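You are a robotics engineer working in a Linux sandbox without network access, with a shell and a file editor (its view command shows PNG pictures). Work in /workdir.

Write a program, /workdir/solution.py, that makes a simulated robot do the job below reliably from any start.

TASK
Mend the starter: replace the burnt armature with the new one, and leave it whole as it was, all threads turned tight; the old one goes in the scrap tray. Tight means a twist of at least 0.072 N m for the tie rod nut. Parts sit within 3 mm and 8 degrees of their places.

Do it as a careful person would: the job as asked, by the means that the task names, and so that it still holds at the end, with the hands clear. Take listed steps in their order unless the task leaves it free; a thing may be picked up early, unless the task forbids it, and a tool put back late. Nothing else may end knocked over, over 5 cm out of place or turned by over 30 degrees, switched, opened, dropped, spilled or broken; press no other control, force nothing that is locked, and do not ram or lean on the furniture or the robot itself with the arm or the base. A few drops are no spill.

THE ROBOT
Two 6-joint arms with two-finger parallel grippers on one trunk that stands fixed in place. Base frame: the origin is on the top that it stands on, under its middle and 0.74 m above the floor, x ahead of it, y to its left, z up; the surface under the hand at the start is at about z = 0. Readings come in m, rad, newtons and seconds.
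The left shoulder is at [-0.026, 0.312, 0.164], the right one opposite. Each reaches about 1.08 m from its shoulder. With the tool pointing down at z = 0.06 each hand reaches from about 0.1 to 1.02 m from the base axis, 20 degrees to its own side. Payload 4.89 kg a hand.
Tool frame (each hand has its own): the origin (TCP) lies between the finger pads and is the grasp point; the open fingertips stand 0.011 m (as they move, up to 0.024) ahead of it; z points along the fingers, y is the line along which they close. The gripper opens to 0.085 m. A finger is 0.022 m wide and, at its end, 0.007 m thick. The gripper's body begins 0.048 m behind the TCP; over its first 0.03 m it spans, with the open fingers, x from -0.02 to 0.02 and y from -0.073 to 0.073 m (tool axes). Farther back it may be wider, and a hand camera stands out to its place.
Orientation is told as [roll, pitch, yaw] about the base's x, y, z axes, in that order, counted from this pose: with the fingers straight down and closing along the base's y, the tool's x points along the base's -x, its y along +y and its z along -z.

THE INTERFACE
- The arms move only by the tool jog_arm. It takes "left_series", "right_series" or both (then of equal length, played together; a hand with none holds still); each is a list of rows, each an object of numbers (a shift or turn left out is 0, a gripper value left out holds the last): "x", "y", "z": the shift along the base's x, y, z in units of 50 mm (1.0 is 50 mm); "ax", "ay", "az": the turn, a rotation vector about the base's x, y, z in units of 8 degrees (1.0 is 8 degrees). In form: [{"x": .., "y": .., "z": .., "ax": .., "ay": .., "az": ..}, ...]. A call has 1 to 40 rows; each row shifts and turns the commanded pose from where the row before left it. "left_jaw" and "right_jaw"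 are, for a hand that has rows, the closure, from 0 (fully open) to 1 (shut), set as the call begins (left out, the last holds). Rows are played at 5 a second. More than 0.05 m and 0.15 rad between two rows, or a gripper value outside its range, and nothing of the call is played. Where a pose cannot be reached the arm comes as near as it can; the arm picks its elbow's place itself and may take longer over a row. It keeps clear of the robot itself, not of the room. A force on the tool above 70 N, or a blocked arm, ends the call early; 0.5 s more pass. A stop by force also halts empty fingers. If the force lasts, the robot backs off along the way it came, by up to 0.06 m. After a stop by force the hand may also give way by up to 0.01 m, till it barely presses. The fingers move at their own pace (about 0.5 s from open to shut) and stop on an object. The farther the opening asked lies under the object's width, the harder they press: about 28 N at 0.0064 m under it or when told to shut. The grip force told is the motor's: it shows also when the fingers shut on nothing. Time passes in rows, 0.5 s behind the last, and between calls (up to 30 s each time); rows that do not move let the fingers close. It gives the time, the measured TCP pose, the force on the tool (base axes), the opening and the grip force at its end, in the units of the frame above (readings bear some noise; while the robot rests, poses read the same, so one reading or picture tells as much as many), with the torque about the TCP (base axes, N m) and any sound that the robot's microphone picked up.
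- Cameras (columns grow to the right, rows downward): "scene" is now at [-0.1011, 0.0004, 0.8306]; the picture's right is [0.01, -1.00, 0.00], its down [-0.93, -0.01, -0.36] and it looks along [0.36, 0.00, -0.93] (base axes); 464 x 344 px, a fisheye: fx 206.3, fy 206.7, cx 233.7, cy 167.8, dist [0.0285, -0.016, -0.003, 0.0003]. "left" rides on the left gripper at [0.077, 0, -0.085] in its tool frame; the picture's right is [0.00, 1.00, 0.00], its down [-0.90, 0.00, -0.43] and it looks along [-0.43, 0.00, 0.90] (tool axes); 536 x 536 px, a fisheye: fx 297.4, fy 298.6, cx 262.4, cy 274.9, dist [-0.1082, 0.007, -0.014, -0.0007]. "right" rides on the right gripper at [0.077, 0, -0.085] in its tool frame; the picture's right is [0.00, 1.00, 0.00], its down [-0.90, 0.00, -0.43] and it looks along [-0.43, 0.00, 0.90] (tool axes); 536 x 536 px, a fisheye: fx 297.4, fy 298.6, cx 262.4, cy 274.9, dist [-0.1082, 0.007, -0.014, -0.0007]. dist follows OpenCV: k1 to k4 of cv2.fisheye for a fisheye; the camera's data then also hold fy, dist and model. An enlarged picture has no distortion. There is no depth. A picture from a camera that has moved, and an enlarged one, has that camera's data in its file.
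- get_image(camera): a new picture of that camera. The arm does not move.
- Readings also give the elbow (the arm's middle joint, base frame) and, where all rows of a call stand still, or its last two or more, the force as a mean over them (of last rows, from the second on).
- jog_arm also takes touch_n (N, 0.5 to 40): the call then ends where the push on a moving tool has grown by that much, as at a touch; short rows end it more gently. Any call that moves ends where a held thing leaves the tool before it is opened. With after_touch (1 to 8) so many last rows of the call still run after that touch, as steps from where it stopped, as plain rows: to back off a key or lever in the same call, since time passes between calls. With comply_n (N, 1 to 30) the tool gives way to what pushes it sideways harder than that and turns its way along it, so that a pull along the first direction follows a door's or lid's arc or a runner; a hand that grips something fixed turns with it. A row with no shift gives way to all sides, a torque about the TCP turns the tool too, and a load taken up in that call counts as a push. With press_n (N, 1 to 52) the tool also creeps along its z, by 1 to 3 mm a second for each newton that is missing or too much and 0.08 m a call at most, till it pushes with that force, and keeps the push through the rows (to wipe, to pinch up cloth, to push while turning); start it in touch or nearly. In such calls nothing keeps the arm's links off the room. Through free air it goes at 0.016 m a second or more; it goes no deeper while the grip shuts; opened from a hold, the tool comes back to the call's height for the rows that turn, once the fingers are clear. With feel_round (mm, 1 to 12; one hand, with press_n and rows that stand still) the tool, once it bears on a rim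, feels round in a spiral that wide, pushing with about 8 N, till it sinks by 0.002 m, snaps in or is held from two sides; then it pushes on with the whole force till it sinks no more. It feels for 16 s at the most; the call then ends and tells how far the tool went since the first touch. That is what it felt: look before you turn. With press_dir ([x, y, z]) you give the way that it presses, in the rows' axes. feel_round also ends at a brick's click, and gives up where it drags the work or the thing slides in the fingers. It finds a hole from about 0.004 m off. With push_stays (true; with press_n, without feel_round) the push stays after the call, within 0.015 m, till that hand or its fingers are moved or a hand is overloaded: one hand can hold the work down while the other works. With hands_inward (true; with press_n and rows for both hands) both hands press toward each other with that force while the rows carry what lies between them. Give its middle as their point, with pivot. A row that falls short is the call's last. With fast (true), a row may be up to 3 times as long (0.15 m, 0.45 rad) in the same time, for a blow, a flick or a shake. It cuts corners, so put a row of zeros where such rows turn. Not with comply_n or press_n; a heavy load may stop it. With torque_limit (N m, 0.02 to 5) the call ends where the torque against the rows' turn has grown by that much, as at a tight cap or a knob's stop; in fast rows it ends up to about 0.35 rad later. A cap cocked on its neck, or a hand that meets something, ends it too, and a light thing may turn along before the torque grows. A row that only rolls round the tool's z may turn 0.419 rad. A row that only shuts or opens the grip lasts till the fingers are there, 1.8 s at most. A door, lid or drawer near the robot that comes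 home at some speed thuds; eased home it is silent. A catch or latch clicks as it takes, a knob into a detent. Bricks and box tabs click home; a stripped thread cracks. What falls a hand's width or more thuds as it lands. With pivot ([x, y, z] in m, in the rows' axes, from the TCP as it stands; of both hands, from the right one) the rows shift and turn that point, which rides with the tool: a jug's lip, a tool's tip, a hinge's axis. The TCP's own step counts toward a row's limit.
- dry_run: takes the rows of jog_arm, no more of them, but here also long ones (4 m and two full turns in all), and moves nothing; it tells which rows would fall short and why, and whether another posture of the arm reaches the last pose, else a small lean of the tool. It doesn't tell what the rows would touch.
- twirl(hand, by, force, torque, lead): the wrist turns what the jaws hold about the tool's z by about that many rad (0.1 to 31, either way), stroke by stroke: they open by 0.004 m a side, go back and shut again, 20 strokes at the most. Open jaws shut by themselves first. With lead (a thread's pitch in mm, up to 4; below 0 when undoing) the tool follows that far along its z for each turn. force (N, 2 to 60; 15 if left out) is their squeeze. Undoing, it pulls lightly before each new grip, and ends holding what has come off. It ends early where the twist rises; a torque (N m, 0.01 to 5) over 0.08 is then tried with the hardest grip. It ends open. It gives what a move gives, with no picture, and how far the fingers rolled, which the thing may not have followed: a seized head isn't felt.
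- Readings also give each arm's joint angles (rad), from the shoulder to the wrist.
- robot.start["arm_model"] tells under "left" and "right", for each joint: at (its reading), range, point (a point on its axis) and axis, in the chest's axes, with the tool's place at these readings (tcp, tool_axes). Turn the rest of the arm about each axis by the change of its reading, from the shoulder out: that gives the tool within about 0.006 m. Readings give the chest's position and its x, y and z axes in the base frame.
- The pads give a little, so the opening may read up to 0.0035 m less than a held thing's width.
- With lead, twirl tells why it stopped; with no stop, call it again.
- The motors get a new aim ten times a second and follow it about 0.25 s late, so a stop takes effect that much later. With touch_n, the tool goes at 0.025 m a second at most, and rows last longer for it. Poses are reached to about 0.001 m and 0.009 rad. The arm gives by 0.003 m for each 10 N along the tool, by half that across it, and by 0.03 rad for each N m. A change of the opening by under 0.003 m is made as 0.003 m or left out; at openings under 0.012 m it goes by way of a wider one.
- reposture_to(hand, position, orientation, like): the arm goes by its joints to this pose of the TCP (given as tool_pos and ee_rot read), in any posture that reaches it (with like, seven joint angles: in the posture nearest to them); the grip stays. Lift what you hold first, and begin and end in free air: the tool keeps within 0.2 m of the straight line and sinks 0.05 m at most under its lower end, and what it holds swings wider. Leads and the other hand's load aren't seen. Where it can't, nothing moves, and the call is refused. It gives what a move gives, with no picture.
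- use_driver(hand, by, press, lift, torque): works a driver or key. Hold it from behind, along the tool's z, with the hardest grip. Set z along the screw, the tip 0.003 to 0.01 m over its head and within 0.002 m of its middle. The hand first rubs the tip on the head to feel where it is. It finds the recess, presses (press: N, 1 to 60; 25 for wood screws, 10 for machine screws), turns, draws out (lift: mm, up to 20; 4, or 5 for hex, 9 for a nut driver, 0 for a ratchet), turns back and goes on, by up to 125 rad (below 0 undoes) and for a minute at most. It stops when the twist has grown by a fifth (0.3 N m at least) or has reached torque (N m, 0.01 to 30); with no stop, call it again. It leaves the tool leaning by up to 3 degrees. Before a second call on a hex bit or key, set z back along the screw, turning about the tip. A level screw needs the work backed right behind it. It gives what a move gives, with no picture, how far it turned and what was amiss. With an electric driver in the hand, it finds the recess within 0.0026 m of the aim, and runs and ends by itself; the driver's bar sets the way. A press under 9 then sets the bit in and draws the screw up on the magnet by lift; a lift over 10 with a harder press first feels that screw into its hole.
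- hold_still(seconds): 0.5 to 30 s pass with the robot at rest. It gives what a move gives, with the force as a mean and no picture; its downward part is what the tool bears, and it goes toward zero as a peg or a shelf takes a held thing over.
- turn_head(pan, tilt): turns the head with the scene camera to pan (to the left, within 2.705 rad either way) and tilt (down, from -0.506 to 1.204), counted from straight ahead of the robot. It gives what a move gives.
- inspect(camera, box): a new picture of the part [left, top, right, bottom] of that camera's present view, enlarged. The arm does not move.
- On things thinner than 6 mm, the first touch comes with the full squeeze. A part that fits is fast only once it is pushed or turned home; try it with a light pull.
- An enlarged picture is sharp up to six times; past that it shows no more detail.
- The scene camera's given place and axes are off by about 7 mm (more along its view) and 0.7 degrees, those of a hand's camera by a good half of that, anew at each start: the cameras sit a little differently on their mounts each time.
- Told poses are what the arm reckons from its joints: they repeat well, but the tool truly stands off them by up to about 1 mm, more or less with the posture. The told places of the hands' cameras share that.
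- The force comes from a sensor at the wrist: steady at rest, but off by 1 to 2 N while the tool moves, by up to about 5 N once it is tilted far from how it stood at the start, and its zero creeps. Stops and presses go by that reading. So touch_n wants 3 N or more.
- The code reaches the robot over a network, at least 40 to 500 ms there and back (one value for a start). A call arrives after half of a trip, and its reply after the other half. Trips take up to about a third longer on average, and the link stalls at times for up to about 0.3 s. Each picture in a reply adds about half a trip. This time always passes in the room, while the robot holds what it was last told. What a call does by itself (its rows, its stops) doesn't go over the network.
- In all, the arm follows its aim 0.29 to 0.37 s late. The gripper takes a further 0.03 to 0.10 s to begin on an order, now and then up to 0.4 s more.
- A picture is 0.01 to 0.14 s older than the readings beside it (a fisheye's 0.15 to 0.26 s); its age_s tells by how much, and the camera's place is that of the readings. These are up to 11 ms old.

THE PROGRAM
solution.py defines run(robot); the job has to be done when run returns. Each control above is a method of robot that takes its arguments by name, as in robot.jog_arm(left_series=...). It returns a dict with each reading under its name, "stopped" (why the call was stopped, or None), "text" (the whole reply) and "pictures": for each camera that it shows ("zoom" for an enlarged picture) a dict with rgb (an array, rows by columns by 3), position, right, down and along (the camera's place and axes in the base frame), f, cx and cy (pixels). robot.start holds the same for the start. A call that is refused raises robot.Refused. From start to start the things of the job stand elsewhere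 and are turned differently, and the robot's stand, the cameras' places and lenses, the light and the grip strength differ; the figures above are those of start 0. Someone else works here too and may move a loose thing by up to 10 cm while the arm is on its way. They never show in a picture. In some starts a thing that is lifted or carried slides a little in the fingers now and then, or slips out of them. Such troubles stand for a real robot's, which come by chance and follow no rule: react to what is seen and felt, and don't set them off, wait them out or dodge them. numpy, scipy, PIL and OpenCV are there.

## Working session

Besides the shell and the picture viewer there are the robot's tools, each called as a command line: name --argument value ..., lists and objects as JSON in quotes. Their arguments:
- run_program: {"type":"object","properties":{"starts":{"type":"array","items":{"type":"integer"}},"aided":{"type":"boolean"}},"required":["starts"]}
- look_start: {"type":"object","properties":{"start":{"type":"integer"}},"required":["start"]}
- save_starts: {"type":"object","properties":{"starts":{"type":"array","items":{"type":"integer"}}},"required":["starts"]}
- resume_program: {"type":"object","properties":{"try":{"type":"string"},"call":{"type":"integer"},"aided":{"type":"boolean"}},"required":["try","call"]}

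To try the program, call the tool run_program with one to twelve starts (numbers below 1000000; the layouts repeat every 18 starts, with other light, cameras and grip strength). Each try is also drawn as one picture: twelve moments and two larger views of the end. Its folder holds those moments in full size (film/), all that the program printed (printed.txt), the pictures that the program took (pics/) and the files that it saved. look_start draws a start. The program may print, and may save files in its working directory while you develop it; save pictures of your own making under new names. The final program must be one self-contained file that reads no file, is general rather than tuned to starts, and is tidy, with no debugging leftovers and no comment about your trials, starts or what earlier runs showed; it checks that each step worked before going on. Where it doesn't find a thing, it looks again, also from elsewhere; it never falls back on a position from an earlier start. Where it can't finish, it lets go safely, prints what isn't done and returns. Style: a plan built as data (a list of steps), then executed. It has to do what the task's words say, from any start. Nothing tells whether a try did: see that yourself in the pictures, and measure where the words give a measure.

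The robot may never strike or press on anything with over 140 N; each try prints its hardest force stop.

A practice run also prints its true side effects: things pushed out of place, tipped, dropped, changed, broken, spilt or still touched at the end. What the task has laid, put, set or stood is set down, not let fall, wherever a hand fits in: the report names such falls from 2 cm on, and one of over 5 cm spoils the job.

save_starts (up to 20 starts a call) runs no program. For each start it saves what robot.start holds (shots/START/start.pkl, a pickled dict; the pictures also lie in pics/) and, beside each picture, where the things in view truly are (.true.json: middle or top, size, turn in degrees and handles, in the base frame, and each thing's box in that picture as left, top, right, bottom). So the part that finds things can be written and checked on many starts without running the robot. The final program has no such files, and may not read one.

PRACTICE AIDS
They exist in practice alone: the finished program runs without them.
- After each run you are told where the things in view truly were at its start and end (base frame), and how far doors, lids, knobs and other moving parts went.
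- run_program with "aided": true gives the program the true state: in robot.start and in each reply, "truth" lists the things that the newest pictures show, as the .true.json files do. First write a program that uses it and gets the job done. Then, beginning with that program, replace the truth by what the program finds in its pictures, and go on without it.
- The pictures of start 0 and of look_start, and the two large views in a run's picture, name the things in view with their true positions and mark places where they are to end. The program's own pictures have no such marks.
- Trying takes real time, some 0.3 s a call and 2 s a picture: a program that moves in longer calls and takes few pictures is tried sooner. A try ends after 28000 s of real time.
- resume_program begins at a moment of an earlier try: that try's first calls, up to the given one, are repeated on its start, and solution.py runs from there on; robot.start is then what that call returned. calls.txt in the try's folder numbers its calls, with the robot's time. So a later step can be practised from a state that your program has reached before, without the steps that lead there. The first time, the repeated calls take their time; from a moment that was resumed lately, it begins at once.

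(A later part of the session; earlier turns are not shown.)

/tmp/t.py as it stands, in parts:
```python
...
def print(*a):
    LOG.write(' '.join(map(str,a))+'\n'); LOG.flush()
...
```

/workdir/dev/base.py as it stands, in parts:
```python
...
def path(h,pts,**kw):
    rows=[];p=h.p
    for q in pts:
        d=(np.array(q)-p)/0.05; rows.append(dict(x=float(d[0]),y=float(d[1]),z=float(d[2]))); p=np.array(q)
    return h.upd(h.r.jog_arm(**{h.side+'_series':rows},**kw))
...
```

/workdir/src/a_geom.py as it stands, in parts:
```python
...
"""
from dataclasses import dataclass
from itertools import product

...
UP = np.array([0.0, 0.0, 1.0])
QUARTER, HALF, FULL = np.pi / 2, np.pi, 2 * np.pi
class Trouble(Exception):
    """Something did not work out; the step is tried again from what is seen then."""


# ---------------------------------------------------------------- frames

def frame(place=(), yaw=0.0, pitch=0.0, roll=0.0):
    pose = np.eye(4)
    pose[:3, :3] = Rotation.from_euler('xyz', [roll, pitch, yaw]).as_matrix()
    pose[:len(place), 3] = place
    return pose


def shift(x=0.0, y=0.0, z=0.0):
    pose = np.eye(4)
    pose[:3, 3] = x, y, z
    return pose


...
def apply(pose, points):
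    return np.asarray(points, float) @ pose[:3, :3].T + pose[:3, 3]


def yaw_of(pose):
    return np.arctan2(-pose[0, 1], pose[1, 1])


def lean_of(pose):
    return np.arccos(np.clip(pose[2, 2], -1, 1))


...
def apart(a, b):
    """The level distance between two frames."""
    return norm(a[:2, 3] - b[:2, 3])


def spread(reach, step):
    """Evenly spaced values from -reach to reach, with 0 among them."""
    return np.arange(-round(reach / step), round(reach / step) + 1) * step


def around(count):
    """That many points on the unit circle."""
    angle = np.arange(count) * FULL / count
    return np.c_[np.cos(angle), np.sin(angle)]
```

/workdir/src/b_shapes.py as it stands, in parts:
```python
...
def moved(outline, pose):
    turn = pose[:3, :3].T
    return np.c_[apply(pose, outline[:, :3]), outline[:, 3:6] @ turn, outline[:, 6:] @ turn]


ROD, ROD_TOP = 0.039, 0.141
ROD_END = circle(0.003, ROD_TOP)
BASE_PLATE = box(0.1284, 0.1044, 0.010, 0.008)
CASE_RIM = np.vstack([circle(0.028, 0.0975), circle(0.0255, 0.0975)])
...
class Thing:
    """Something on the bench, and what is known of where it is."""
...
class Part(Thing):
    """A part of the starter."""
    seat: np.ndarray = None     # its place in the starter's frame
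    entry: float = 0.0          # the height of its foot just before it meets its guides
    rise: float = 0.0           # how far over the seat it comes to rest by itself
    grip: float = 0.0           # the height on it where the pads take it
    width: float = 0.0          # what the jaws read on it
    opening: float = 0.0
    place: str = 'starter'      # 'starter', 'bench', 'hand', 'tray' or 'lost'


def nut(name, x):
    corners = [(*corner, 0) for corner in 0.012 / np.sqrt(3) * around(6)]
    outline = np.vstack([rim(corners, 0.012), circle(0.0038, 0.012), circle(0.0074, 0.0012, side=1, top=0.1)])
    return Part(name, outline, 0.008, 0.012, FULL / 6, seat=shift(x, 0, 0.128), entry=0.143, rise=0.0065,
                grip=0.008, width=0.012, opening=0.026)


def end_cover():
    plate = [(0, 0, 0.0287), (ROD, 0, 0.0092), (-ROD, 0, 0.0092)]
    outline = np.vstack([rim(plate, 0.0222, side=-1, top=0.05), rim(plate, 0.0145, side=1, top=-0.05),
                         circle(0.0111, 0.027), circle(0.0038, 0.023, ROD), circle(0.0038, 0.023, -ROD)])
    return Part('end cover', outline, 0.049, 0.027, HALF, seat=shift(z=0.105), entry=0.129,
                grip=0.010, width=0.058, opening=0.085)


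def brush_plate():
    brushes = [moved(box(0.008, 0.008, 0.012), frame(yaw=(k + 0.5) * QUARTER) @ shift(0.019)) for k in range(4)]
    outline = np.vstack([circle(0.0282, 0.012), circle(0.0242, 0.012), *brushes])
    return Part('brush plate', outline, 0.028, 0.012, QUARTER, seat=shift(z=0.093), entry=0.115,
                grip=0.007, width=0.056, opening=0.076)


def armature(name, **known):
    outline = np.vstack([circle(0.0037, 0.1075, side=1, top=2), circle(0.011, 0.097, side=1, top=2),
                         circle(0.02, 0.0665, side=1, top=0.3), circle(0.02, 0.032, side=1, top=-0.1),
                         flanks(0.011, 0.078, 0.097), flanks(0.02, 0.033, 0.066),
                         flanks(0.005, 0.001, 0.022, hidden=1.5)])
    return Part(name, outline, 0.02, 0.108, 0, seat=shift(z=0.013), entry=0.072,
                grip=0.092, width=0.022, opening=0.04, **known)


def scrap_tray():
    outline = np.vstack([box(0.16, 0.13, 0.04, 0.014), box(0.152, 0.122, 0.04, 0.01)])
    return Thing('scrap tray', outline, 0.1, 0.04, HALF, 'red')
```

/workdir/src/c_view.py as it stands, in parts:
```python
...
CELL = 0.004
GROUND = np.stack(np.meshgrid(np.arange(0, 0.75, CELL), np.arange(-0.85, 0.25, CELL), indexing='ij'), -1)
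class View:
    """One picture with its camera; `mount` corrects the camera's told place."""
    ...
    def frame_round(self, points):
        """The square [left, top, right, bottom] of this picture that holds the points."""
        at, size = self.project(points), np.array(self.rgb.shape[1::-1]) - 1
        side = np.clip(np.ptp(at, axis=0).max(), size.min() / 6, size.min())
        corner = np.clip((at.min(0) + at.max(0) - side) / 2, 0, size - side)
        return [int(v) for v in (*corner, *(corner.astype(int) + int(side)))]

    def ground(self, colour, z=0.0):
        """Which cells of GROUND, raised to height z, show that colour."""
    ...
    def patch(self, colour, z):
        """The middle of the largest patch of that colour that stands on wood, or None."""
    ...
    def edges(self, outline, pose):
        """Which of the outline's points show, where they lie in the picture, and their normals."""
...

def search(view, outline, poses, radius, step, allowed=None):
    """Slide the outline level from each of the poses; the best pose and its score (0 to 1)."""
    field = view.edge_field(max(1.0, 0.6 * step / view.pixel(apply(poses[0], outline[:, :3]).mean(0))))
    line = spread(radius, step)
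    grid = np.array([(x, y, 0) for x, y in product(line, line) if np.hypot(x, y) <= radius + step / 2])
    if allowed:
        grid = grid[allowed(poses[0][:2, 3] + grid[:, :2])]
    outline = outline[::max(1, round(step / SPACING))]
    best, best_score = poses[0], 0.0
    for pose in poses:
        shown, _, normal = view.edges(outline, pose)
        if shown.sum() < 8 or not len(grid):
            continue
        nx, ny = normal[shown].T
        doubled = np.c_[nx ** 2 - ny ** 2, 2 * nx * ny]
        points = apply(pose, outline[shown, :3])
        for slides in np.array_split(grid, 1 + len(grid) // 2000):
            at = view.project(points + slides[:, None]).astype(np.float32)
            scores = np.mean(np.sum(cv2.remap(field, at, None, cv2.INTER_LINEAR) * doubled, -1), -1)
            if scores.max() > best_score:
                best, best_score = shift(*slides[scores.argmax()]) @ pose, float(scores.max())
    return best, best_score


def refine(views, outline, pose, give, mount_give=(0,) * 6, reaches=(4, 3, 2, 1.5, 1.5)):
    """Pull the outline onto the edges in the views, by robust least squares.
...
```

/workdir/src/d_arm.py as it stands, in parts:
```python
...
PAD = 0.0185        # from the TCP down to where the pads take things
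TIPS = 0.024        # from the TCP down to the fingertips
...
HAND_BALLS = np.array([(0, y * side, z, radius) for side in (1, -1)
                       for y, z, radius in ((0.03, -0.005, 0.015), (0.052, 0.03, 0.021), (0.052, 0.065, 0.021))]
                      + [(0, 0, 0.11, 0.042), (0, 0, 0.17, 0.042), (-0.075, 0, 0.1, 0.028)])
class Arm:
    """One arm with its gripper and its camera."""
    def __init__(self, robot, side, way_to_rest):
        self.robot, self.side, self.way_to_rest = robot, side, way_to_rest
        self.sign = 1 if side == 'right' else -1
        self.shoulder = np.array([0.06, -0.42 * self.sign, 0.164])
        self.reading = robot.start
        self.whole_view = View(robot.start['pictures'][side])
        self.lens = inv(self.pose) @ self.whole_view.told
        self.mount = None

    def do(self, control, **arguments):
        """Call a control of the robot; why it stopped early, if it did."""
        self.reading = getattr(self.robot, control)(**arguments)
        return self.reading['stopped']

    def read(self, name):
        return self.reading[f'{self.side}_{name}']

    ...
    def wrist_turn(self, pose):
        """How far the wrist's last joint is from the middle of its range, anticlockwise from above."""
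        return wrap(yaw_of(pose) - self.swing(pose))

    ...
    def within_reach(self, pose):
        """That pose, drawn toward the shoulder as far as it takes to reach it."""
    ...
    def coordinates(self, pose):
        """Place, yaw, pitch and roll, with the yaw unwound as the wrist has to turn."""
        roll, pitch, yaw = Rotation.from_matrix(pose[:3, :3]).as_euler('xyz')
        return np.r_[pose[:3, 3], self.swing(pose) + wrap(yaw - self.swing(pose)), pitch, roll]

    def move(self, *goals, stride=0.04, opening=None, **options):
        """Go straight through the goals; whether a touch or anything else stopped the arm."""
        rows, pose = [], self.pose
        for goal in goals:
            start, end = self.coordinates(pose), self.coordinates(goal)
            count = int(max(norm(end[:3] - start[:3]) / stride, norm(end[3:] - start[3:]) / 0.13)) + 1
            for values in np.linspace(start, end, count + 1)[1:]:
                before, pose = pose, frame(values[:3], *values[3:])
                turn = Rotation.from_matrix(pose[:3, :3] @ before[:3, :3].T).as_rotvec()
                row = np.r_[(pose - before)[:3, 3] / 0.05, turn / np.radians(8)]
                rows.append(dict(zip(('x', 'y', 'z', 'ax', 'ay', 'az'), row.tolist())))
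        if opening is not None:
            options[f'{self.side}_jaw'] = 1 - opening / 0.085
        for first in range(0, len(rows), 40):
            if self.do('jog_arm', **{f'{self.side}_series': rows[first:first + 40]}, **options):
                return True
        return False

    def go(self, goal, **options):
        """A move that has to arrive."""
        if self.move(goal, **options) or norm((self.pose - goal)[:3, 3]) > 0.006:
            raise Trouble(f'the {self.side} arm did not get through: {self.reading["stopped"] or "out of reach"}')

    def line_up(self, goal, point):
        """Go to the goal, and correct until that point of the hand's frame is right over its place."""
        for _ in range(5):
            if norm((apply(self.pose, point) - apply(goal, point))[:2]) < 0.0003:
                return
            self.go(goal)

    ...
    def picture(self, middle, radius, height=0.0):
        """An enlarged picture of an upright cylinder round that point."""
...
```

View /tmp/m.png

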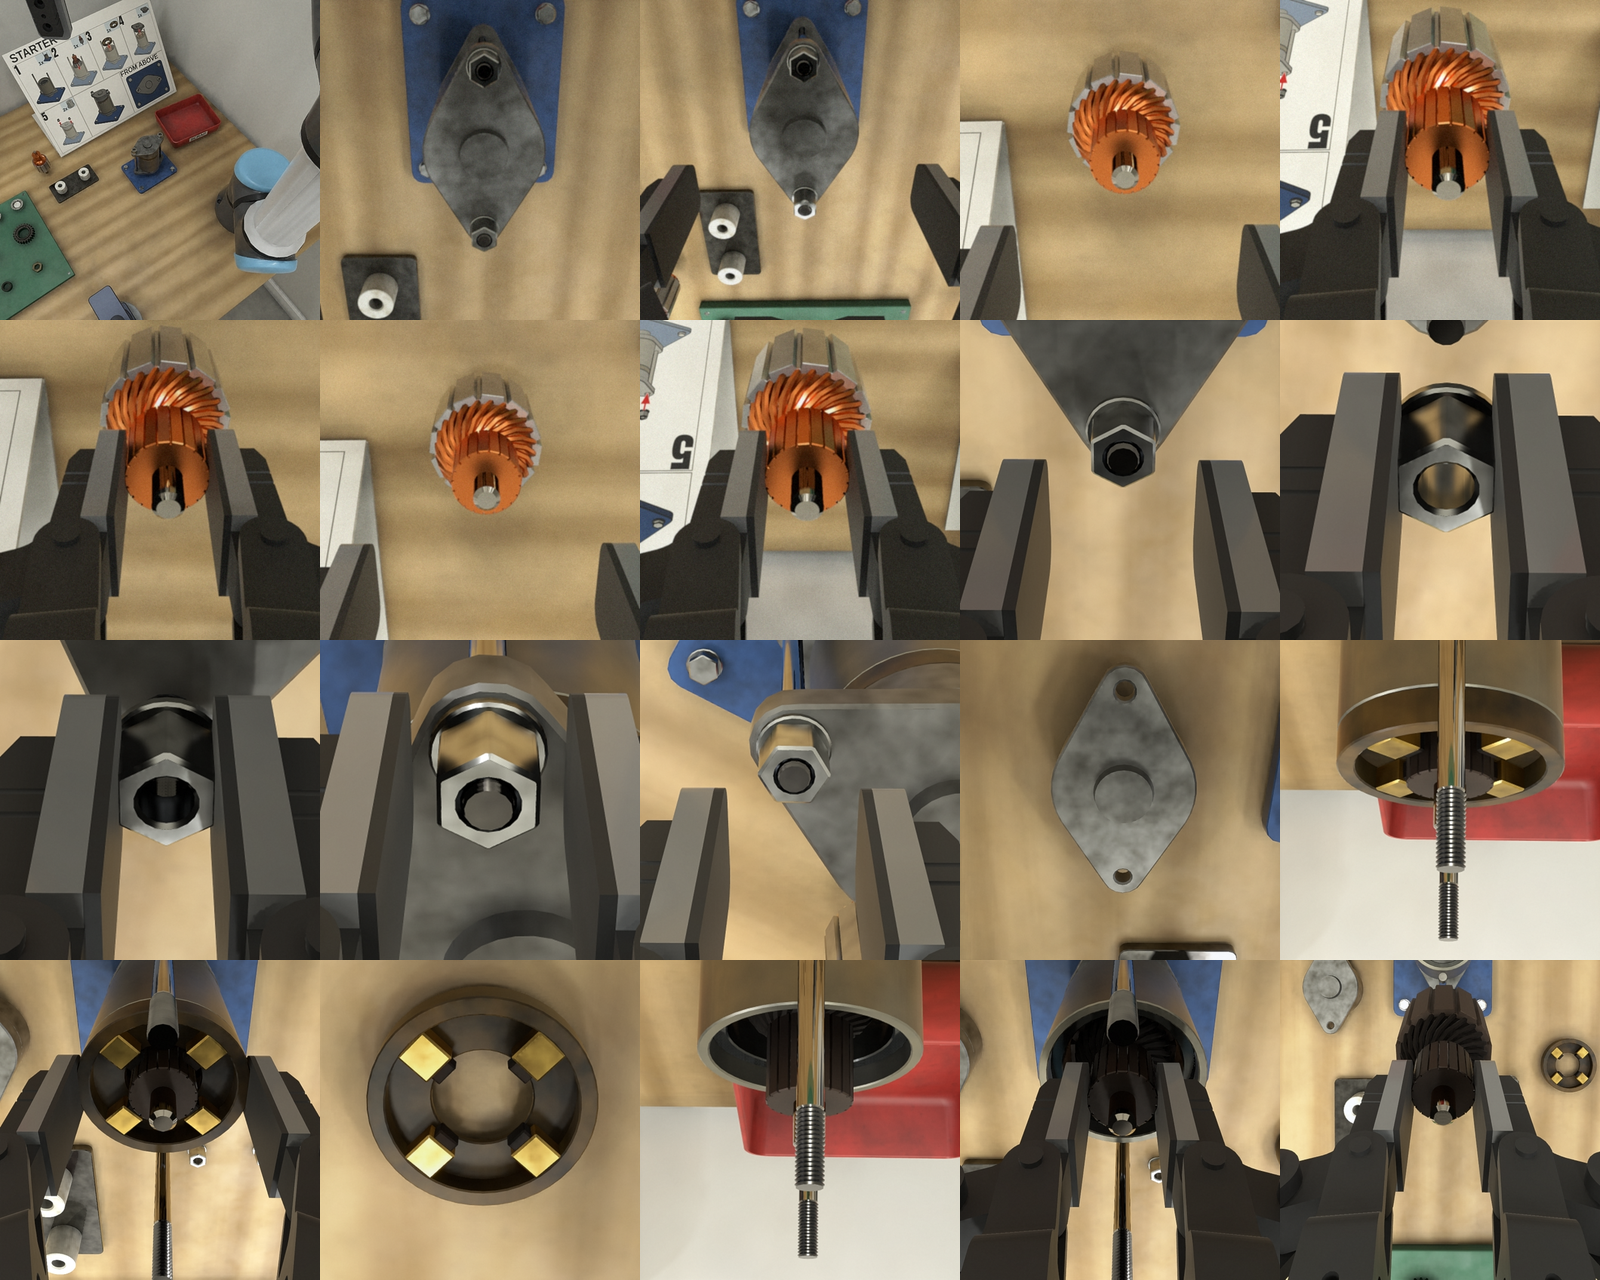

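```bash
cd /workdir && python3 - <<'EOF'
import re
def sub(f,a,b):
    s=open(f).read(); assert s.count(a)==1,(f,a,s.count(a)); open(f,'w').write(s.replace(a,b))
sub('src/a_geom.py','''then."""
''','''then."""


class Cramped(Trouble):
    """The working arm has no room for a move; the other one may have."""
''')
sub('src/b_shapes.py',"    opening: float = 0.0\n    place: str = 'starter'      # 'starter', 'bench', 'hand', 'tray' or 'lost'\n",
"    opening: float = 0.0        # of the jaws, on their way round it\n    weight: float = 0.0         # in newtons\n    threaded: bool = False\n    place: str = 'starter'      # 'starter', 'bench', 'hand' or 'tray'\n")
sub('src/b_shapes.py',"width=0.012, opening=0.026)","width=0.012, opening=0.026, threaded=True)")
sub('src/b_shapes.py',"width=0.058, opening=0.085)","width=0.058, opening=0.085, weight=1.0)")
sub('src/b_shapes.py',"width=0.056, opening=0.076)","width=0.056, opening=0.076, weight=1.0)")
sub('src/b_shapes.py',"opening=0.04, **known)","opening=0.04, weight=5.4, **known)")
sub('src/d_arm.py','''    def move(self, *goals''','''    def line(self, start, end, stride, turn=0.13):
        """The poses along the straight way from start to end, without the start."""
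        start, end = self.coordinates(start), self.coordinates(end)
        count = int(max(norm(end[:3] - start[:3]) / stride, norm(end[3:] - start[3:]) / turn)) + 1
        return [frame(values[:3], *values[3:]) for values in np.linspace(start, end, count + 1)[1:]]

    def move(self, *goals''')
sub('src/d_arm.py','''        rows, pose = [], self.pose
        for goal in goals:
            start, end = self.coordinates(pose), self.coordinates(goal)
            count = int(max(norm(end[:3] - start[:3]) / stride, norm(end[3:] - start[3:]) / 0.13)) + 1
            for values in np.linspace(start, end, count + 1)[1:]:
                before, pose = pose, frame(values[:3], *values[3:])
                turn = Rotation.from_matrix(pose[:3, :3] @ before[:3, :3].T).as_rotvec()
                row = np.r_[(pose - before)[:3, 3] / 0.05, turn / np.radians(8)]
                rows.append(dict(zip(('x', 'y', 'z', 'ax', 'ay', 'az'), row.tolist())))
''','''        poses, rows = [self.pose], []
        for goal in goals:
            poses += self.line(poses[-1], goal, stride)
        for before, after in zip(poses, poses[1:]):
            turn = Rotation.from_matrix(after[:3, :3] @ before[:3, :3].T).as_rotvec()
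            row = np.r_[(after - before)[:3, 3] / 0.05, turn / np.radians(8)]
            rows.append(dict(zip(('x', 'y', 'z', 'ax', 'ay', 'az'), row.tolist())))
''')
EOF
cat > src/e_job.py <<'EOF'


# ---------------------------------------------------------------- the work place

CRUISE = ROD_TOP + 0.016    # nothing that the hand carries goes across lower than this
ROOM = 0.02                 # a gap that counts as ample
SURE = 0.3                  # the score from which an outline counts as seen
LEANS = np.radians([0, 10, -10, 20, -20, 30, -30])
YAWS = np.arange(8) * FULL / 8


class Bench:
    """The robot at its bench: what it knows of the things there, and how it gets about and looks."""

    def __init__(self, robot):
        self.robot = robot
        self.arms = [Arm(robot, 'left', [shift(0.35, 0.15, 0.4)]),
                     Arm(robot, 'right', [shift(0.33, -0.33, 0.65), frame((0.13, -0.12, 0.69), 0.9)])]
        self.arm = self.worker = None               # the arm that is out, and the one that suits the starter
        self.held = self.hold = None                # the part in the jaws, and its pose in the hand's frame
        self.wood = self.wall = self.leaflets = None
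        self.pans = cycle((-0.6, -0.9, -0.3))
        parts = [nut('first nut', ROD), nut('second nut', -ROD), end_cover(), brush_plate(),
                 armature('burnt armature'), armature('new armature', colour='copper', place='bench')]
        self.parts = {part.name: part for part in parts}
        self.starter = Thing('starter', self.starter_outline(), 0.06, ROD_TOP, HALF, 'blue')
        self.tray = scrap_tray()

    def starter_outline(self):
        """The starter as it looks from above with the parts that are on it now."""
        on = {name: part for name, part in self.parts.items() if part.place == 'starter'}
        top = on.get('end cover') or on.get('brush plate')
        return np.vstack([BASE_PLATE, moved(top.outline, top.seat) if top else CASE_RIM,
                          *(moved(ROD_END, shift(x)) for x in (ROD, -ROD))])

    @property
    def loose(self):
        return [part for part in self.parts.values() if part.place == 'bench']

    @property
    def hang(self):
        """How far the fingers, or what they hold, reach under the TCP."""
        return self.held.grip + PAD if self.held else TIPS

    # -- keeping clear

    def posts(self):
        """Upright cylinders (x, y, radius, height) round the trunk and what stands on the bench."""
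        posts = [(0, 0, 0.06, 0.8), (*self.starter.pose[:2, 3], 0.03, 0.132)]
        posts += [(*apply(self.starter.pose, (x, 0, 0))[:2], 0.01, ROD_TOP) for x in (ROD, -ROD)]
        posts += [(*part.middle[:2], 0.06, 0.04) if part.lying else (*part.middle[:2], part.radius + 0.008, part.height)
                  for part in self.loose]
        return np.array(posts)

    def to_leaflets(self, points):
        """How far each point is from the leaflets, which lean back from their front edges."""
        x, y, z = points.T[..., None]
        before = 0.9 * (self.leaflets[:, 0] + 0.5 * z - x)
        return np.hypot(before.clip(0), y - self.leaflets[:, 1]).min(1, initial=1.0)

    def gap(self, arm, pose, at=None):
        """The least gap round the arm, up to ROOM; the hand may come close to what stands `at` a point."""
        links = arm.links(pose)
        if links is None or abs(arm.wrist_turn(pose)) > 2.85:
            return -1.0
        hand = np.c_[apply(pose, HAND_BALLS[:, :3]), HAND_BALLS[:, 3]]
        posts = self.posts()
        others = posts if at is None else posts[norm(posts[:, :2] - at[:2], axis=1) > 0.045]
        gaps = [ROOM]
        for balls, things in ((links.reshape(-1, 4), posts), (hand, others)):
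            x, y, z, radius = balls.T[..., None]
            beside = np.hypot(x - things[:, 0], y - things[:, 1]) - things[:, 2]
            gaps += [np.min(np.hypot(beside.clip(0), (z - things[:, 3]).clip(0)) - radius),
                     np.min(y - radius - self.wall), np.min(self.to_leaflets(balls[:, :3]) - balls[:, 3])]
        own = np.vstack([*links[:2], *(other.resting_links for other in self.arms if other is not arm)])
        gaps.append(np.min(norm(hand[:, None, :3] - own[:, :3], axis=-1) - hand[:, 3:] - own[:, 3]))
        return min(gaps)

    def above(self, pose, hang=0.0):
        """The pose raised until what hangs from the hand is at cruising height."""
        return self.arm.within_reach(shift(z=max(0.0, CRUISE + max(hang, self.hang) - pose[2, 3])) @ pose)

    def rate(self, way, at=None, hang=0.0):
        """How good some poses in a row are for the hand: room comes first, then little lean and turning."""
        arm, top = self.arm, self.above(way[0], hang)
        room = min(self.gap(arm, pose, at) for pose in (*way, top, *arm.line(top, way[0], 0.06)))
        if room > -ROOM:
            across = arm.line(self.above(arm.pose), top, 0.1, 1.0)
            room = min(room, *(self.gap(arm, pose, at) + ROOM / 2 for pose in across if arm.links(pose) is not None))
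        turning = abs(arm.wrist_turn(way[0]) - arm.wrist_turn(arm.pose))
        return room - 0.012 * np.mean([lean_of(pose) for pose in way]) - 0.0004 * turning

    def best(self, ways, what, at=None, hang=0.0):
        rates = [self.rate(way, at, hang) for way in ways]
        if max(rates, default=-1) < -0.005:
            raise Cramped(f'the {self.arm.side} arm has no room to {what}')
        return ways[int(np.argmax(rates))]

    def travel(self, goal, opening=None):
        """Up, across at cruising height and down to the goal."""
        for stop, jaws in (self.above(self.arm.pose), None), (self.above(goal), opening), (goal, None):
            if jaws or not np.allclose(stop[:3, 3], self.arm.pose[:3, 3], atol=0.002) \
                    or not np.allclose(stop, self.arm.pose, atol=0.02):
                self.arm.go(stop, opening=jaws, stride=0.03 if self.held else 0.04)

    def use(self, arm):
        """Send the arm that is out to rest and bring out this one, or none."""
        if self.arm not in (arm, None):
            for stop in self.above(self.arm.pose, 0.12), *self.arm.way_to_rest:
                self.arm.go(stop)
        if arm not in (self.arm, None):
            for stop in arm.way_to_rest[-2::-1]:
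                arm.go(stop)
        self.arm = arm
        if arm and arm.mount is None:
            self.calibrate()

    # -- looking

    def overview(self):
        """The bench from the head camera, with both arms out of the way."""
        arm = self.arm
        self.use(None)
        self.robot.turn_head(pan=next(self.pans), tilt=1.1)
        whole = View(self.robot.get_image(camera='scene')['pictures']['scene'])
        area = np.array(list(product((0.05, 0.6), (-0.72, 0.1), [0])))
        view = View(self.robot.inspect(camera='scene', box=whole.frame_round(area))['pictures']['zoom'])
        self.use(arm)
        return view

    def look(self, point, radius, height=0.0, level=0.0, yaws=YAWS):
        """A picture with the camera as straight over that point as the arm allows."""
        level = max(level, CRUISE + self.hang + 0.005)
        ways = [[frame(point[:2], yaw, lean) @ shift(0.08, 0, level / np.cos(lean) + 0.08 * np.tan(lean))]
                for yaw, lean in product(yaws, LEANS)]
        self.travel(self.best(ways, 'look there')[0])
        return self.arm.picture(point, radius, height)

    def stances(self, thing, centre, step):
        """All the ways in which the thing may stand at that place."""
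        if thing.period:
            turns = np.linspace(-0.5, 0.5, 2 + int(thing.period * thing.radius / step / 1.5)) * thing.period
            return [frame(centre[:2], yaw_of(thing.pose) + turn) for turn in turns]
        lying = [frame((*centre[:2], thing.radius), yaw, QUARTER) @ shift(z=-thing.height / 2)
                 for yaw in np.arange(0, FULL, step / 0.03)]
        return [frame((*centre[:2], z), yaw_of(self.arm.pose)) for z in (0, 0.006)] + lying

    def match(self, view, thing, pose, radius=0.004, lifts=(0.0,), turn=0.06):
        """The pose near the given one at which the thing's outline fits the picture, and its score."""
        if not thing.period and lean_of(pose) < 1:
            turns = [yaw_of(self.arm.pose) - yaw_of(pose)]
        else:
            turns = spread(turn, 0.001 / thing.radius if thing.period else 0.02)
        middle = shift(*apply(pose, UP * thing.height / 2))
        poses = [middle @ frame(UP * lift, yaw) @ inv(middle) @ pose for yaw, lift in product(turns, lifts)]
        return search(view, thing.outline, poses, radius, 0.0007)

    def spot(self, view, thing):
        """Place a thing roughly by its colour; whether it shows."""
        middle = view.patch(thing.colour, {'blue': 0.01, 'red': 0.025, 'copper': 0.055}[thing.colour])
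        if middle is not None:
            thing.pose = frame(middle, QUARTER if thing.pose is None else yaw_of(thing.pose))
        return middle is not None

    def vacant(self, places, thing):
        """Which of the places are not known to be taken by something else."""
        others = [other for other in (self.starter, *self.loose) if other is not thing]
        return np.all([self.to_leaflets(np.c_[places, np.zeros(len(places))]) > 0.01,
                       *(norm(places - other.middle[:2], axis=1) > other.radius + 0.004 for other in others)], 0)

    def hunt(self, thing, attempt):
        """A wide look for a thing; later attempts look from elsewhere. Whether it shows."""
        if thing.colour and attempt == 2 and not self.held:
            self.spot(self.overview(), thing)
        centre = thing.middle * (1, 1, 0)
        if attempt > 2:
            centre[:2] += 0.14 * around(4)[attempt % 4]
        try:
            view = self.look(centre, 0.19, level=0.27)
        except Cramped:
            if attempt <= 2:
                raise
            return False
        radius, step = 0.16, np.clip(thing.radius / 12, 0.001, 0.003)
        if thing.colour:
            if not self.spot(view, thing):
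                return False
            centre, radius = thing.middle, 0.05
        pose, score = search(view, thing.outline, self.stances(thing, centre, step), radius, step,
                             lambda places: self.vacant(places, thing))
        if score > SURE:
            thing.pose = pose
        return score > SURE

    def find(self, thing, yaws=None):
        """See from above exactly where a thing stands on the bench; the picture."""
        self.starter.outline = self.starter_outline()
        if yaws is None:
            yaws = yaw_of(thing.pose) + (np.array([0, HALF]) if thing is self.starter else YAWS)
        for attempt in range(1 if thing.colour and thing is not self.starter else 0, 7):
            if attempt and not self.hunt(thing, attempt):
                continue
            view = self.look(thing.middle, max(0.045, thing.radius + 0.012, 0.07 * thing.lying), thing.height, yaws=yaws)
            pose, score = self.match(view, thing, thing.pose, 0.008, turn=min(0.05 + 0.004 / thing.radius, 0.55))
            if score > SURE:
                level = (0, 0.002, 0.002, 0.05, 0, 0) if lean_of(pose) > 1 else (0.002, 0.002, 0, 0, 0, 0.05)
                thing.pose = refine([view], thing.outline, pose, level)
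                return view
        raise Trouble(f'the {thing.name} is not to be seen')

    def calibrate(self):
        """Learn how the working hand's camera sits, by looking at the starter from all round."""
        arm, starter = self.arm, self.starter
        starter.outline = self.starter_outline()
        view = self.look(starter.middle, 0.12, starter.height, level=0.27)
        stances = [shift(z=z) @ pose for pose in self.stances(starter, starter.middle, 0.003) for z in spread(0.01, 0.01)]
        rough, score = search(view, starter.outline, stances, 0.04, 0.003)
        if score < SURE:
            raise Trouble('the starter is not to be seen')
        starter.pose = frame(rough[:2, 3], yaw_of(rough))
        stands = []
        for turn, offsets in zip((0, 0, 1, 2, 2, 3), ([0.08], [0], [0.08, 0.04, 0], [0], [0.08, 0.04], [0.08, 0.04, 0])):
            poses = [starter.pose @ frame(yaw=turn * QUARTER) @ shift(x, 0, 0.19) for x in offsets]
            stands += [pose for pose in poses if self.gap(arm, pose) > 0.01][:1]
        views, rows, tops = [], [], []
        for stand in sorted(stands, key=arm.wrist_turn):
            self.travel(stand, opening=0.085)
            view = arm.picture(starter.middle, 0.075, starter.height)
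            pose, _ = search(view, starter.outline, [shift(z=z) @ starter.pose for z in spread(0.02, 0.004)], 0.024, 0.002)
            pose, score = self.match(view, starter, pose, 0.003, spread(0.004, 0.001))
            if score > SURE:
                pose = refine([view], starter.outline, pose, (0.002,) * 3 + (0.01, 0.01, 0.03))
                views.append(view)
                rows.append(np.c_[np.eye(3)[:, :2], -view.told[:3, :3]])
                tops.append(apply(pose, 0.13 * UP) - 0.13 * UP)
        if len(views) < 3:
            raise Trouble('the starter does not show clearly enough to set up the camera')
        solution = np.linalg.lstsq(np.vstack(rows), np.concatenate(tops), rcond=None)[0]
        views[0].mount = np.r_[solution[2:], 0, 0, 0]
        pose = refine(views, starter.outline, frame(solution[:2], yaw_of(starter.pose)),
                      (0.005, 0.005, 0, 0.001, 0.001, 0.05), (0.004,) * 3 + (0.01,) * 3, (8, 6, 4, 3, 2, 1.5, 1.5))
        arm.mount, starter.pose = views[0].mount, frame(pose[:2, 3], yaw_of(pose))
EOF
cat > src/f_steps.py <<'EOF'


# ---------------------------------------------------------------- handling the parts

HOVER = 0.035       # how far over a grip the hand stops for a last look
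TIGHT = 0.12        # N m; well over the 0.072 asked for, and less than the jaws can hold
TRAY_FLOOR = 0.004


class Hands(Bench):
    """Taking, carrying and putting down."""

    def gripping(self, part):
        return abs(self.arm.read('grip_width') - part.width) < 0.0025 and self.arm.read('gripper_force') > 5

    def grip_on(self, part):
        """The best pose of the hand for taking the part; at a nut on its rod, with room to turn."""
        seated = part.place == 'starter'
        turns, pitches, sweep = (0, HALF), [0], [0]
        if part.threaded:
            turns, sweep = np.arange(6) * part.period, (0, 0.5, -0.5, 1, -1) if seated else [0]
        elif not part.period and not seated:
            turns = turns if part.lying else YAWS
            pitches = np.add.outer((QUARTER, -QUARTER) if part.lying else 0, LEANS[:5]).ravel()
        grips = [shift(z=-0.003 * part.lying) @ part.pose @ frame(UP * part.grip, turn, pitch) @ shift(z=PAD)
                 for turn, pitch in product(turns, pitches)]
        ways = [[grip @ frame(yaw=turn) for turn in sweep] for grip in grips if lean_of(grip) < 0.4]
        return self.best(ways, f'take the {part.name}', part.middle, part.grip + PAD)[0]

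    def sight(self, part):
        """Bring the open jaws over a part and see exactly how it sits."""
        seated = part.place == 'starter'
        views = [self.find(self.starter if seated else part)]
        if seated:
            part.pose = self.starter.pose @ part.seat
        self.travel(shift(z=HOVER) @ self.grip_on(part), part.opening)
        if seated and not part.threaded:
            return
        views.append(self.arm.picture(part.middle, max(0.025, part.radius + 0.012, 0.07 * part.lying), part.height))
        if seated:
            pose, score = self.match(views[1], part, part.pose, 0.0, np.arange(-0.001, 0.015, 0.0007), part.period / 2)
        else:
            pose, score = self.match(views[1], part, part.pose, 0.002, np.arange(-0.002, 0.015, 0.001))
        if score < SURE:
            part.place = 'bench'
            raise Trouble(f'the {part.name} is no longer there')
        if seated:
            part.pose = refine(views[1:], part.outline, pose, (0, 0, 0.001, 0, 0, 0.1))
        else:
            turns = (0.05, 0, 0) if part.lying else (0, 0, 0.05 * bool(part.period))
            part.pose = refine(views, part.outline, pose, (0.002,) * 3 + turns)

    def straddle(self, part):
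        """Lower the open jaws round the part that was just sighted."""
        grip, pads = self.grip_on(part), -PAD * UP
        self.arm.line_up(shift(z=HOVER) @ grip, pads)
        if self.arm.move(grip, stride=0.003, touch_n=5):
            raise Trouble(f'the fingers met something on their way to the {part.name}')
        self.arm.line_up(grip, pads)

    def unscrew(self, nut):
        """Turn a nut until it comes off its rod and stays in the jaws."""
        for _ in range(6):
            self.sight(nut)
            self.straddle(nut)
            self.arm.do('twirl', hand=self.arm.side, by=-31, force=20, torque=1.0, lead=-1.0)
            if self.gripping(nut):
                return
        raise Trouble(f'the {nut.name} does not come off')

    def take(self, part):
        """Get the part into the jaws and lift it clear."""
        if part is self.held:
            return
        arm, place = self.arm, part.place
        if part.threaded and place == 'starter':
            self.unscrew(part)
        else:
            self.sight(part)
            self.straddle(part)
        arm.jaws(0)
        if not self.gripping(part):
            part.place = 'bench'
            raise Trouble(f'the jaws missed the {part.name}')
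        start = arm.pose
        self.held, part.place = part, 'hand'
        self.hold = inv(start) @ frame(apply(start, -PAD * UP), yaw_of(start)) @ shift(z=-part.grip)
        if arm.move(self.above(start), stride=0.004, touch_n=5 + part.weight) and self.gripping(part):
            arm.move(start, stride=0.002, touch_n=5 + part.weight)
            self.release(place)
            raise Trouble(f'the {part.name} sticks')
        self.check_hold()

    def check_hold(self):
        """See how the part sits in the jaws now: it may have slid, or swung about the line of the pads."""
        arm, part = self.arm, self.held
        pose = arm.pose @ self.hold
        view = arm.picture(apply(pose, UP * part.height / 2), max(0.025, part.radius + 0.012), part.height)
        if not self.gripping(part):
            raise Trouble(f'the {part.name} has left the jaws')
        pads = arm.pose @ shift(z=-PAD)
        swings = spread(0.1, 0.05) if part.period else spread(0.6, 0.025)
        poses = [pads @ frame(UP * slide, pitch=swing) @ inv(pads) @ pose
                 for swing, slide in product(swings, spread(0.006, 0.0015))]
        pose, score = search(view, part.outline, poses, 0.004, 0.001)
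        if score > SURE:
            give = (0.001, 0.001, 0.001, 0.002, 0.02, 0.03 * bool(part.period))
            self.hold = inv(arm.pose) @ refine([view], part.outline, pose, give)

    def lower(self, goal, start):
        """Bring the held part straight down from `start` over the goal till it bears; how far over it that is."""
        arm = self.arm
        arm.line_up(shift(z=start) @ goal, self.hold[:3, 3])
        arm.move(shift(z=-0.004) @ goal, stride=0.001, touch_n=4 + self.held.weight)
        if not self.gripping(self.held):
            raise Trouble(f'the {self.held.name} has left the jaws')
        return (arm.pose - goal)[2, 3]

    def release(self, place):
        """Open the jaws where the part has come to rest, and rise."""
        arm, part = self.arm, self.held
        pose = arm.pose @ self.hold
        part.pose, part.place, self.held = frame(pose[:2, 3], yaw_of(pose)), place, None
        arm.jaws(part.width + 0.01)
        arm.go(self.above(arm.pose), stride=0.01)

    def bare_spot(self):
        """The pose of the hand that stands the held part on bare bench near the starter."""
        part, yaw = self.held, yaw_of(self.arm.pose @ self.hold)
        need, new = max(part.radius, part.opening / 2) + 0.025, self.parts['new armature']
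        for _ in range(6):
            room = distance_transform_edt(self.wood) * CELL
            for *centre, radius, _ in self.posts():
                room = np.minimum(room, norm(GROUND - centre, axis=-1) - radius)
            spots = GROUND[::5, ::5][room[::5, ::5] > need]
            spots = spots[np.argsort(norm(spots - self.starter.pose[:2, 3], axis=1))]
            ways = ([frame(spot, yaw) @ inv(self.hold)] for spot in spots)
            way = next((way for way in ways if self.rate(way) > ROOM - 0.006), None)
            if way is None:
                break
            foot = (way[0] @ self.hold)[:3, 3]
            view = self.look(foot, 0.13, yaws=[yaw_of(way[0])])
            if new.place == 'bench':
                self.spot(view, new)
            distance = norm(GROUND - foot[:2], axis=-1)
            if view.ground('wood')[distance < need - 0.015].mean() > 0.96 and self.rate(way) > ROOM / 4:
                return foot, yaw
            self.wood &= distance > 0.015
        raise Trouble(f'there is no bare spot for the {part.name}')

    def set_aside(self):
        """Stand the held part on the bench."""
        spot = frame(*self.bare_spot())
        self.check_hold()
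        goal = spot @ inv(self.hold)
        self.travel(shift(z=0.02) @ goal)
        if self.lower(goal, 0.02) > 0.008:
            raise Trouble(f'something is under the {self.held.name}')
        self.release('bench')

    def insert(self):
        """Put the held part on its seat, feeling round a little where it does not go in at once."""
        part, starter = self.held, self.starter
        ways = [[starter.pose @ part.seat @ frame(yaw=turn) @ inv(self.hold)] for turn in (0, HALF)]
        goal = self.best(ways, f'put the {part.name} on', apply(starter.pose, part.seat[:3, 3]))[0]
        seat = inv(starter.pose) @ goal @ self.hold
        self.find(starter, [yaw_of(goal)])
        self.travel(self.above(starter.pose @ seat @ inv(self.hold)))
        self.check_hold()
        goal, start = starter.pose @ seat @ inv(self.hold), part.entry - seat[2, 3]
        self.arm.line_up(self.above(goal), self.hold[:3, 3])
        if self.arm.move(shift(z=start) @ goal, stride=0.004, touch_n=4 + part.weight):
            raise Trouble(f'the {part.name} met something over the starter')
        for offset in ((0, 0), *(0.0009 * around(6)), *(0.0018 * around(8))):
            if self.lower(shift(*offset) @ goal, start) < part.rise + 0.002:
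                return self.release('starter')
            self.arm.go(shift(z=start + goal[2, 3] - self.arm.pose[2, 3]) @ self.arm.pose, stride=0.004)
        raise Trouble(f'the {part.name} does not go home')

    def lay_in_tray(self):
        """Set the held armature's foot in the tray aslant, and lower it on to its side about that foot."""
        arm, part = self.arm, self.held
        self.find(self.tray)
        slant = np.radians(np.linspace(14, 87, 24))
        heights = np.maximum(part.grip * np.cos(slant) + 0.004 * np.sin(slant),
                             (part.grip - 0.0325) * np.cos(slant) + part.radius * np.sin(slant)) + TRAY_FLOOR + 0.0015
        runs = part.grip * (np.sin(slant.clip(0, np.radians(62))) - np.sin(slant[0])) - 0.012
        ways = [[self.tray.pose @ frame(yaw=heading) @ frame((run, 0, height), facing, lean * np.cos(facing)) @ shift(z=PAD)
                 for run, height, lean in zip(runs, heights, np.radians(np.linspace(*leans, len(slant))))]
                for heading, facing, leans in product((0, HALF), (0, HALF), product((30, 36, 42), (0, 12, 24)))]
        way = self.best(ways, 'reach into the tray')
        self.travel(shift(z=0.06) @ way[0])
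        arm.move(shift(z=0.012) @ way[0], stride=0.004, touch_n=5)
        if not arm.move(shift(z=-0.02) @ way[0], stride=0.001, touch_n=3) or not self.gripping(part):
            raise Trouble(f'the {part.name} did not meet the floor of the tray')
        pads = apply(arm.pose, -PAD * UP)[2]
        way = [shift(z=min(0.0, pads - height)) @ pose for pose, height in zip(way, heights)]
        if arm.move(*way, stride=0.003, touch_n=15) and arm.pose[2, 3] > way[-1][2, 3] + 0.008:
            raise Trouble(f'the {part.name} does not lie down')
        self.release('tray')
EOF
cat > src/g_plan.py <<'EOF'


# ---------------------------------------------------------------- the job

class Job(Hands):
    """The steps. Each starts from whatever state things are in, so it can be tried again."""

    def survey(self):
        """Find the things and the bounds of the bench, and bring out the arm that suits the starter's place."""
        self.use(None)
        for arm in self.arms:
            for stop in arm.way_to_rest:
                arm.go(stop)
        view = self.overview()
        if not self.spot(view, self.starter):
            raise Trouble('the starter is not to be seen')
        hidden = [thing for thing in (self.tray, *self.loose) if not self.spot(view, thing)]
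        for thing in hidden:
            thing.pose = self.starter.pose
        self.wood = largest(view.ground('wood'))
        self.wall = GROUND[self.wood][:, 1].min()
        pale = view.ground('pale') & np.all(GROUND > (self.starter.pose[0, 3], self.wall + 0.04), -1)
        patches, _ = label(pale)
        pale &= np.bincount(patches.ravel())[patches] > 300
        self.leaflets = np.array([GROUND[column.argmax(), k] for k, column in enumerate(pale.T)
                                  if column.any() and k % 3 == 0]).reshape(-1, 2)
        work = [self.starter.pose @ shift(x, 0, z) for x, z in ((ROD, 0.15), (-ROD, 0.15), (ROD, 0.19), (-ROD, 0.19),
                                                                (0, 0.118), (0, 0.27))]
        self.worker = max(self.arms, key=lambda arm: min(0.015, *(
            max(self.gap(arm, pose @ frame(yaw=turn), pose[:3, 3]) for turn in (0, HALF)) for pose in work)))
        self.use(self.worker)
        for thing in hidden:
            self.find(thing)

    def remove(self, part):
        """Take a part off the starter and stand it on the bench."""
        if part.place != 'bench':
            self.take(part)
            self.set_aside()
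        self.find(part)

    def scrap(self, part):
        """Lay a part in the scrap tray, and see that it is there."""
        if part.place != 'tray':
            self.take(part)
            self.lay_in_tray()
        view = self.find(self.tray)
        inside = np.all(abs((GROUND - self.tray.pose[:2, 3]) @ self.tray.pose[:2, :2]) < (0.064, 0.049), -1)
        if np.sum(inside & ~view.ground('red', TRAY_FLOOR + part.radius)) * CELL ** 2 < 2 * part.radius ** 2:
            part.place = 'bench'
            raise Trouble(f'the {part.name} is not in the tray')

    def fit(self, part):
        """Put a part on its seat in the starter."""
        if part.place != 'starter':
            self.take(part)
            self.insert()

    def run_down(self, nut):
        """Screw a nut down its rod until it bears on the cover."""
        self.fit(nut)
        stopped = None
        for _ in range(7):
            self.sight(nut)
            if stopped and nut.pose[2, 3] < nut.seat[2, 3] + 0.002:
                return
            self.straddle(nut)
            stopped = self.arm.do('twirl', hand=self.arm.side, by=31, force=15, torque=0.1, lead=1.0)
        self.take(nut)
        raise Trouble(f'the {nut.name} does not go down its thread')

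    def tighten(self, nut):
        """Turn a nut on with the hardest grip until the wrist feels that it is tight."""
        arm = self.arm
        for _ in range(4):
            self.sight(nut)
            self.straddle(nut)
            slack, twist = arm.twist(), 0.0
            arm.jaws(0)
            start = arm.pose
            for turn in np.arange(0.1, 1.05, 0.1):
                if twist >= TIGHT or not self.gripping(nut):
                    break
                arm.go(start @ frame(yaw=-turn))
                twist = arm.twist() - slack
            arm.jaws(nut.opening)
            if twist >= TIGHT:
                return
        raise Trouble(f'the {nut.name} does not get tight')

    def withdraw(self):
        """Take the hand clear."""
        self.use(None)

    def recover(self):
        """Get the hand up out of the work, and note a part that has left the jaws."""
        arm, part = self.arm, self.held
        arm.do('hold_still', seconds=1)
        if part and not self.gripping(part):
            pose = arm.pose @ self.hold
            part.pose, self.held = frame(pose[:2, 3], yaw_of(pose)), None
            part.place = 'starter' if apart(pose, self.starter.pose @ part.seat) < 0.005 else 'bench'
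        if not self.held:
            arm.jaws(min(0.085, arm.read('grip_width') + 0.01))
        arm.go(self.above(arm.pose), stride=0.01)

    def carry_out(self, step, parts):
        """Do one step, trying again after trouble; whether it is done."""
        trouble = None
        for attempt in range(6):
            try:
                if not trouble:
                    self.use(self.worker)
                elif self.arm:
                    self.recover()
                    cramped = isinstance(trouble, Cramped)
                    if self.held and (cramped or attempt % 2 == 0):
                        self.set_aside()
                    self.use(next(arm for arm in self.arms if (arm is self.arm) != cramped))
                getattr(self, step)(*parts)
                return True
            except (Trouble, self.robot.Refused) as error:
                trouble = error
                print(f'{step}: {error}')
        return False

    def let_go(self):
        """Give up: put down what is held and take the hand clear."""
        for action in self.recover, self.set_aside, self.withdraw:
            with suppress(Trouble, self.robot.Refused):
                if self.arm and (self.held or action != self.set_aside):
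                    action()


PLAN = [
    ('survey',),
    ('remove', 'first nut'),
    ('remove', 'second nut'),
    ('remove', 'end cover'),
    ('remove', 'brush plate'),
    ('scrap', 'burnt armature'),
    ('fit', 'new armature'),
    ('fit', 'brush plate'),
    ('fit', 'end cover'),
    ('run_down', 'first nut'),
    ('run_down', 'second nut'),
    ('tighten', 'first nut'),
    ('tighten', 'second nut'),
    ('withdraw',),
]


def run(robot):
    job = Job(robot)
    for number, (step, *names) in enumerate(PLAN):
        if not job.carry_out(step, [job.parts[name] for name in names]):
            job.let_go()
            print('Not done:', '; '.join(' '.join(rest) for rest in PLAN[number:]))
            return
    print('The starter is mended and the burnt armature is in the scrap tray.')
EOF
python3 - <<'EOF'
def sub(f,a,b):
    s=open(f).read(); assert s.count(a)==1,(f,a,s.count(a)); open(f,'w').write(s.replace(a,b))
sub('/workdir/src/a_geom.py','from dataclasses import dataclass\nfrom itertools import product','from contextlib import suppress\nfrom dataclasses import dataclass\nfrom itertools import cycle, product')
sub('/workdir/src/d_arm.py',"        self.mount = None\n","        self.mount = None\n        self.resting_links = self.links(way_to_rest[-1])[:, ::2].reshape(-1, 4)\n")
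sub('/workdir/src/c_view.py','''def search(view''','''def largest(mask):
    """The largest patch of a mask."""
    patches, _ = label(mask)
    return mask & (patches == np.argmax(np.bincount(patches[mask], minlength=1)))


def search(view''')
EOF
python3 -c "
import sys; sys.path.insert(0,'dev')
from load import *
import pickle
s=pickle.load(open('shots/0/start.pkl','rb'))
class R: start=s
j=Job(R); print(j.arms[1].resting_links.shape, j.arms[0].lens)
for k in range(18):
    s=pickle.load(open(f'shots/{k}/start.pkl','rb')); print(k,s['left_tool_pos'],s['left_ee_rot'],s['right_tool_pos'],s['right_ee_rot'])
"
```

```text
(24, 4) [[-0.    0.9   0.43 -0.08]
 [ 1.    0.   -0.    0.  ]
 [-0.    0.43 -0.9   0.09]
 [ 0.    0.    0.    1.  ]]
0 [0.3889, -0.0158, 0.3839] [0.0, -0.002, 0.002] [0.2881, -0.3774, 0.3323] [0.0, 0.0, 0.0]
1 [0.3866, -0.0358, 0.334] [0.0, 0.0, 0.0] [0.5131, -0.282, 0.3337] [0.0, 0.0, 0.0]
2 [0.4666, -0.089, 0.3554] [0.0, 0.0, 0.002] [0.3114, -0.3575, 0.3609] [0.002, -0.002, 0.0]
3 [0.4749, -0.0114, 0.3991] [0.0, 0.0, 0.0] [0.5132, -0.2819, 0.2717] [0.0, 0.0, 0.0]
4 [0.555, -0.0816, 0.308] [0.002, 0.0, 0.0] [0.3808, -0.4962, 0.3228] [-0.003, -0.004, 0.002]
5 [0.3841, -0.0607, 0.3819] [0.0, -0.002, 0.002] [0.3302, -0.4544, 0.4005] [0.0, -0.002, 0.002]
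6 [0.5609, -0.0176, 0.3081] [0.0, 0.0, 0.0] [0.3063, -0.3625, 0.3699] [0.002, 0.0, 0.004]
7 [0.3851, -0.0489, 0.3582] [0.0, 0.0, 0.0] [0.2665, -0.2831, 0.4024] [-0.004, 0.002, 0.001]
8 [0.5578, -0.0608, 0.3057] [0.0, 0.0, -0.002] [0.3591, -0.431, 0.2947] [0.0, 0.0, 0.0]
9 [0.3867, -0.0365, 0.3418] [-0.002, 0.002, 0.0] [0.5134, -0.282, 0.3416] [0.0, 0.0, 0.0]
10 [0.4673, -0.0835, 0.3442] [0.0, 0.0, 0.002] [0.4083, -0.5319, 0.3179] [0.0, 0.0, 0.002]
11 [0.3874, -0.0314, 0.3413] [0.0, -0.003, 0.0] [0.3418, -0.509, 0.3088] [-0.002, -0.002, 0.001]
12 [0.3841, -0.0611, 0.3646] [0.0, 0.0, 0.0] [0.3162, -0.3537, 0.3096] [0.0, -0.004, 0.002]
13 [0.4738, -0.0356, 0.3973] [0.0, 0.0, 0.004] [0.3275, -0.3438, 0.3272] [0.0, -0.002, 0.0]
14 [0.4681, -0.079, 0.3646] [0.0, 0.0, 0.0] [0.2599, -0.3971, 0.3139] [0.0, 0.0, 0.0]
15 [0.381, -0.0742, 0.3746] [0.0, 0.0, 0.0] [0.3386, -0.4476, 0.3717] [-0.002, 0.0, 0.002]
16 [0.4744, -0.0124, 0.297] [0.0, 0.0, 0.0] [0.1434, -0.6604, 0.3304] [-0.002, 0.0, 0.0]
17 [0.5612, -0.0049, 0.3084] [0.0, 0.0, 0.002] [0.2587, -0.3978, 0.3034] [0.0, 0.0, 0.002]
```

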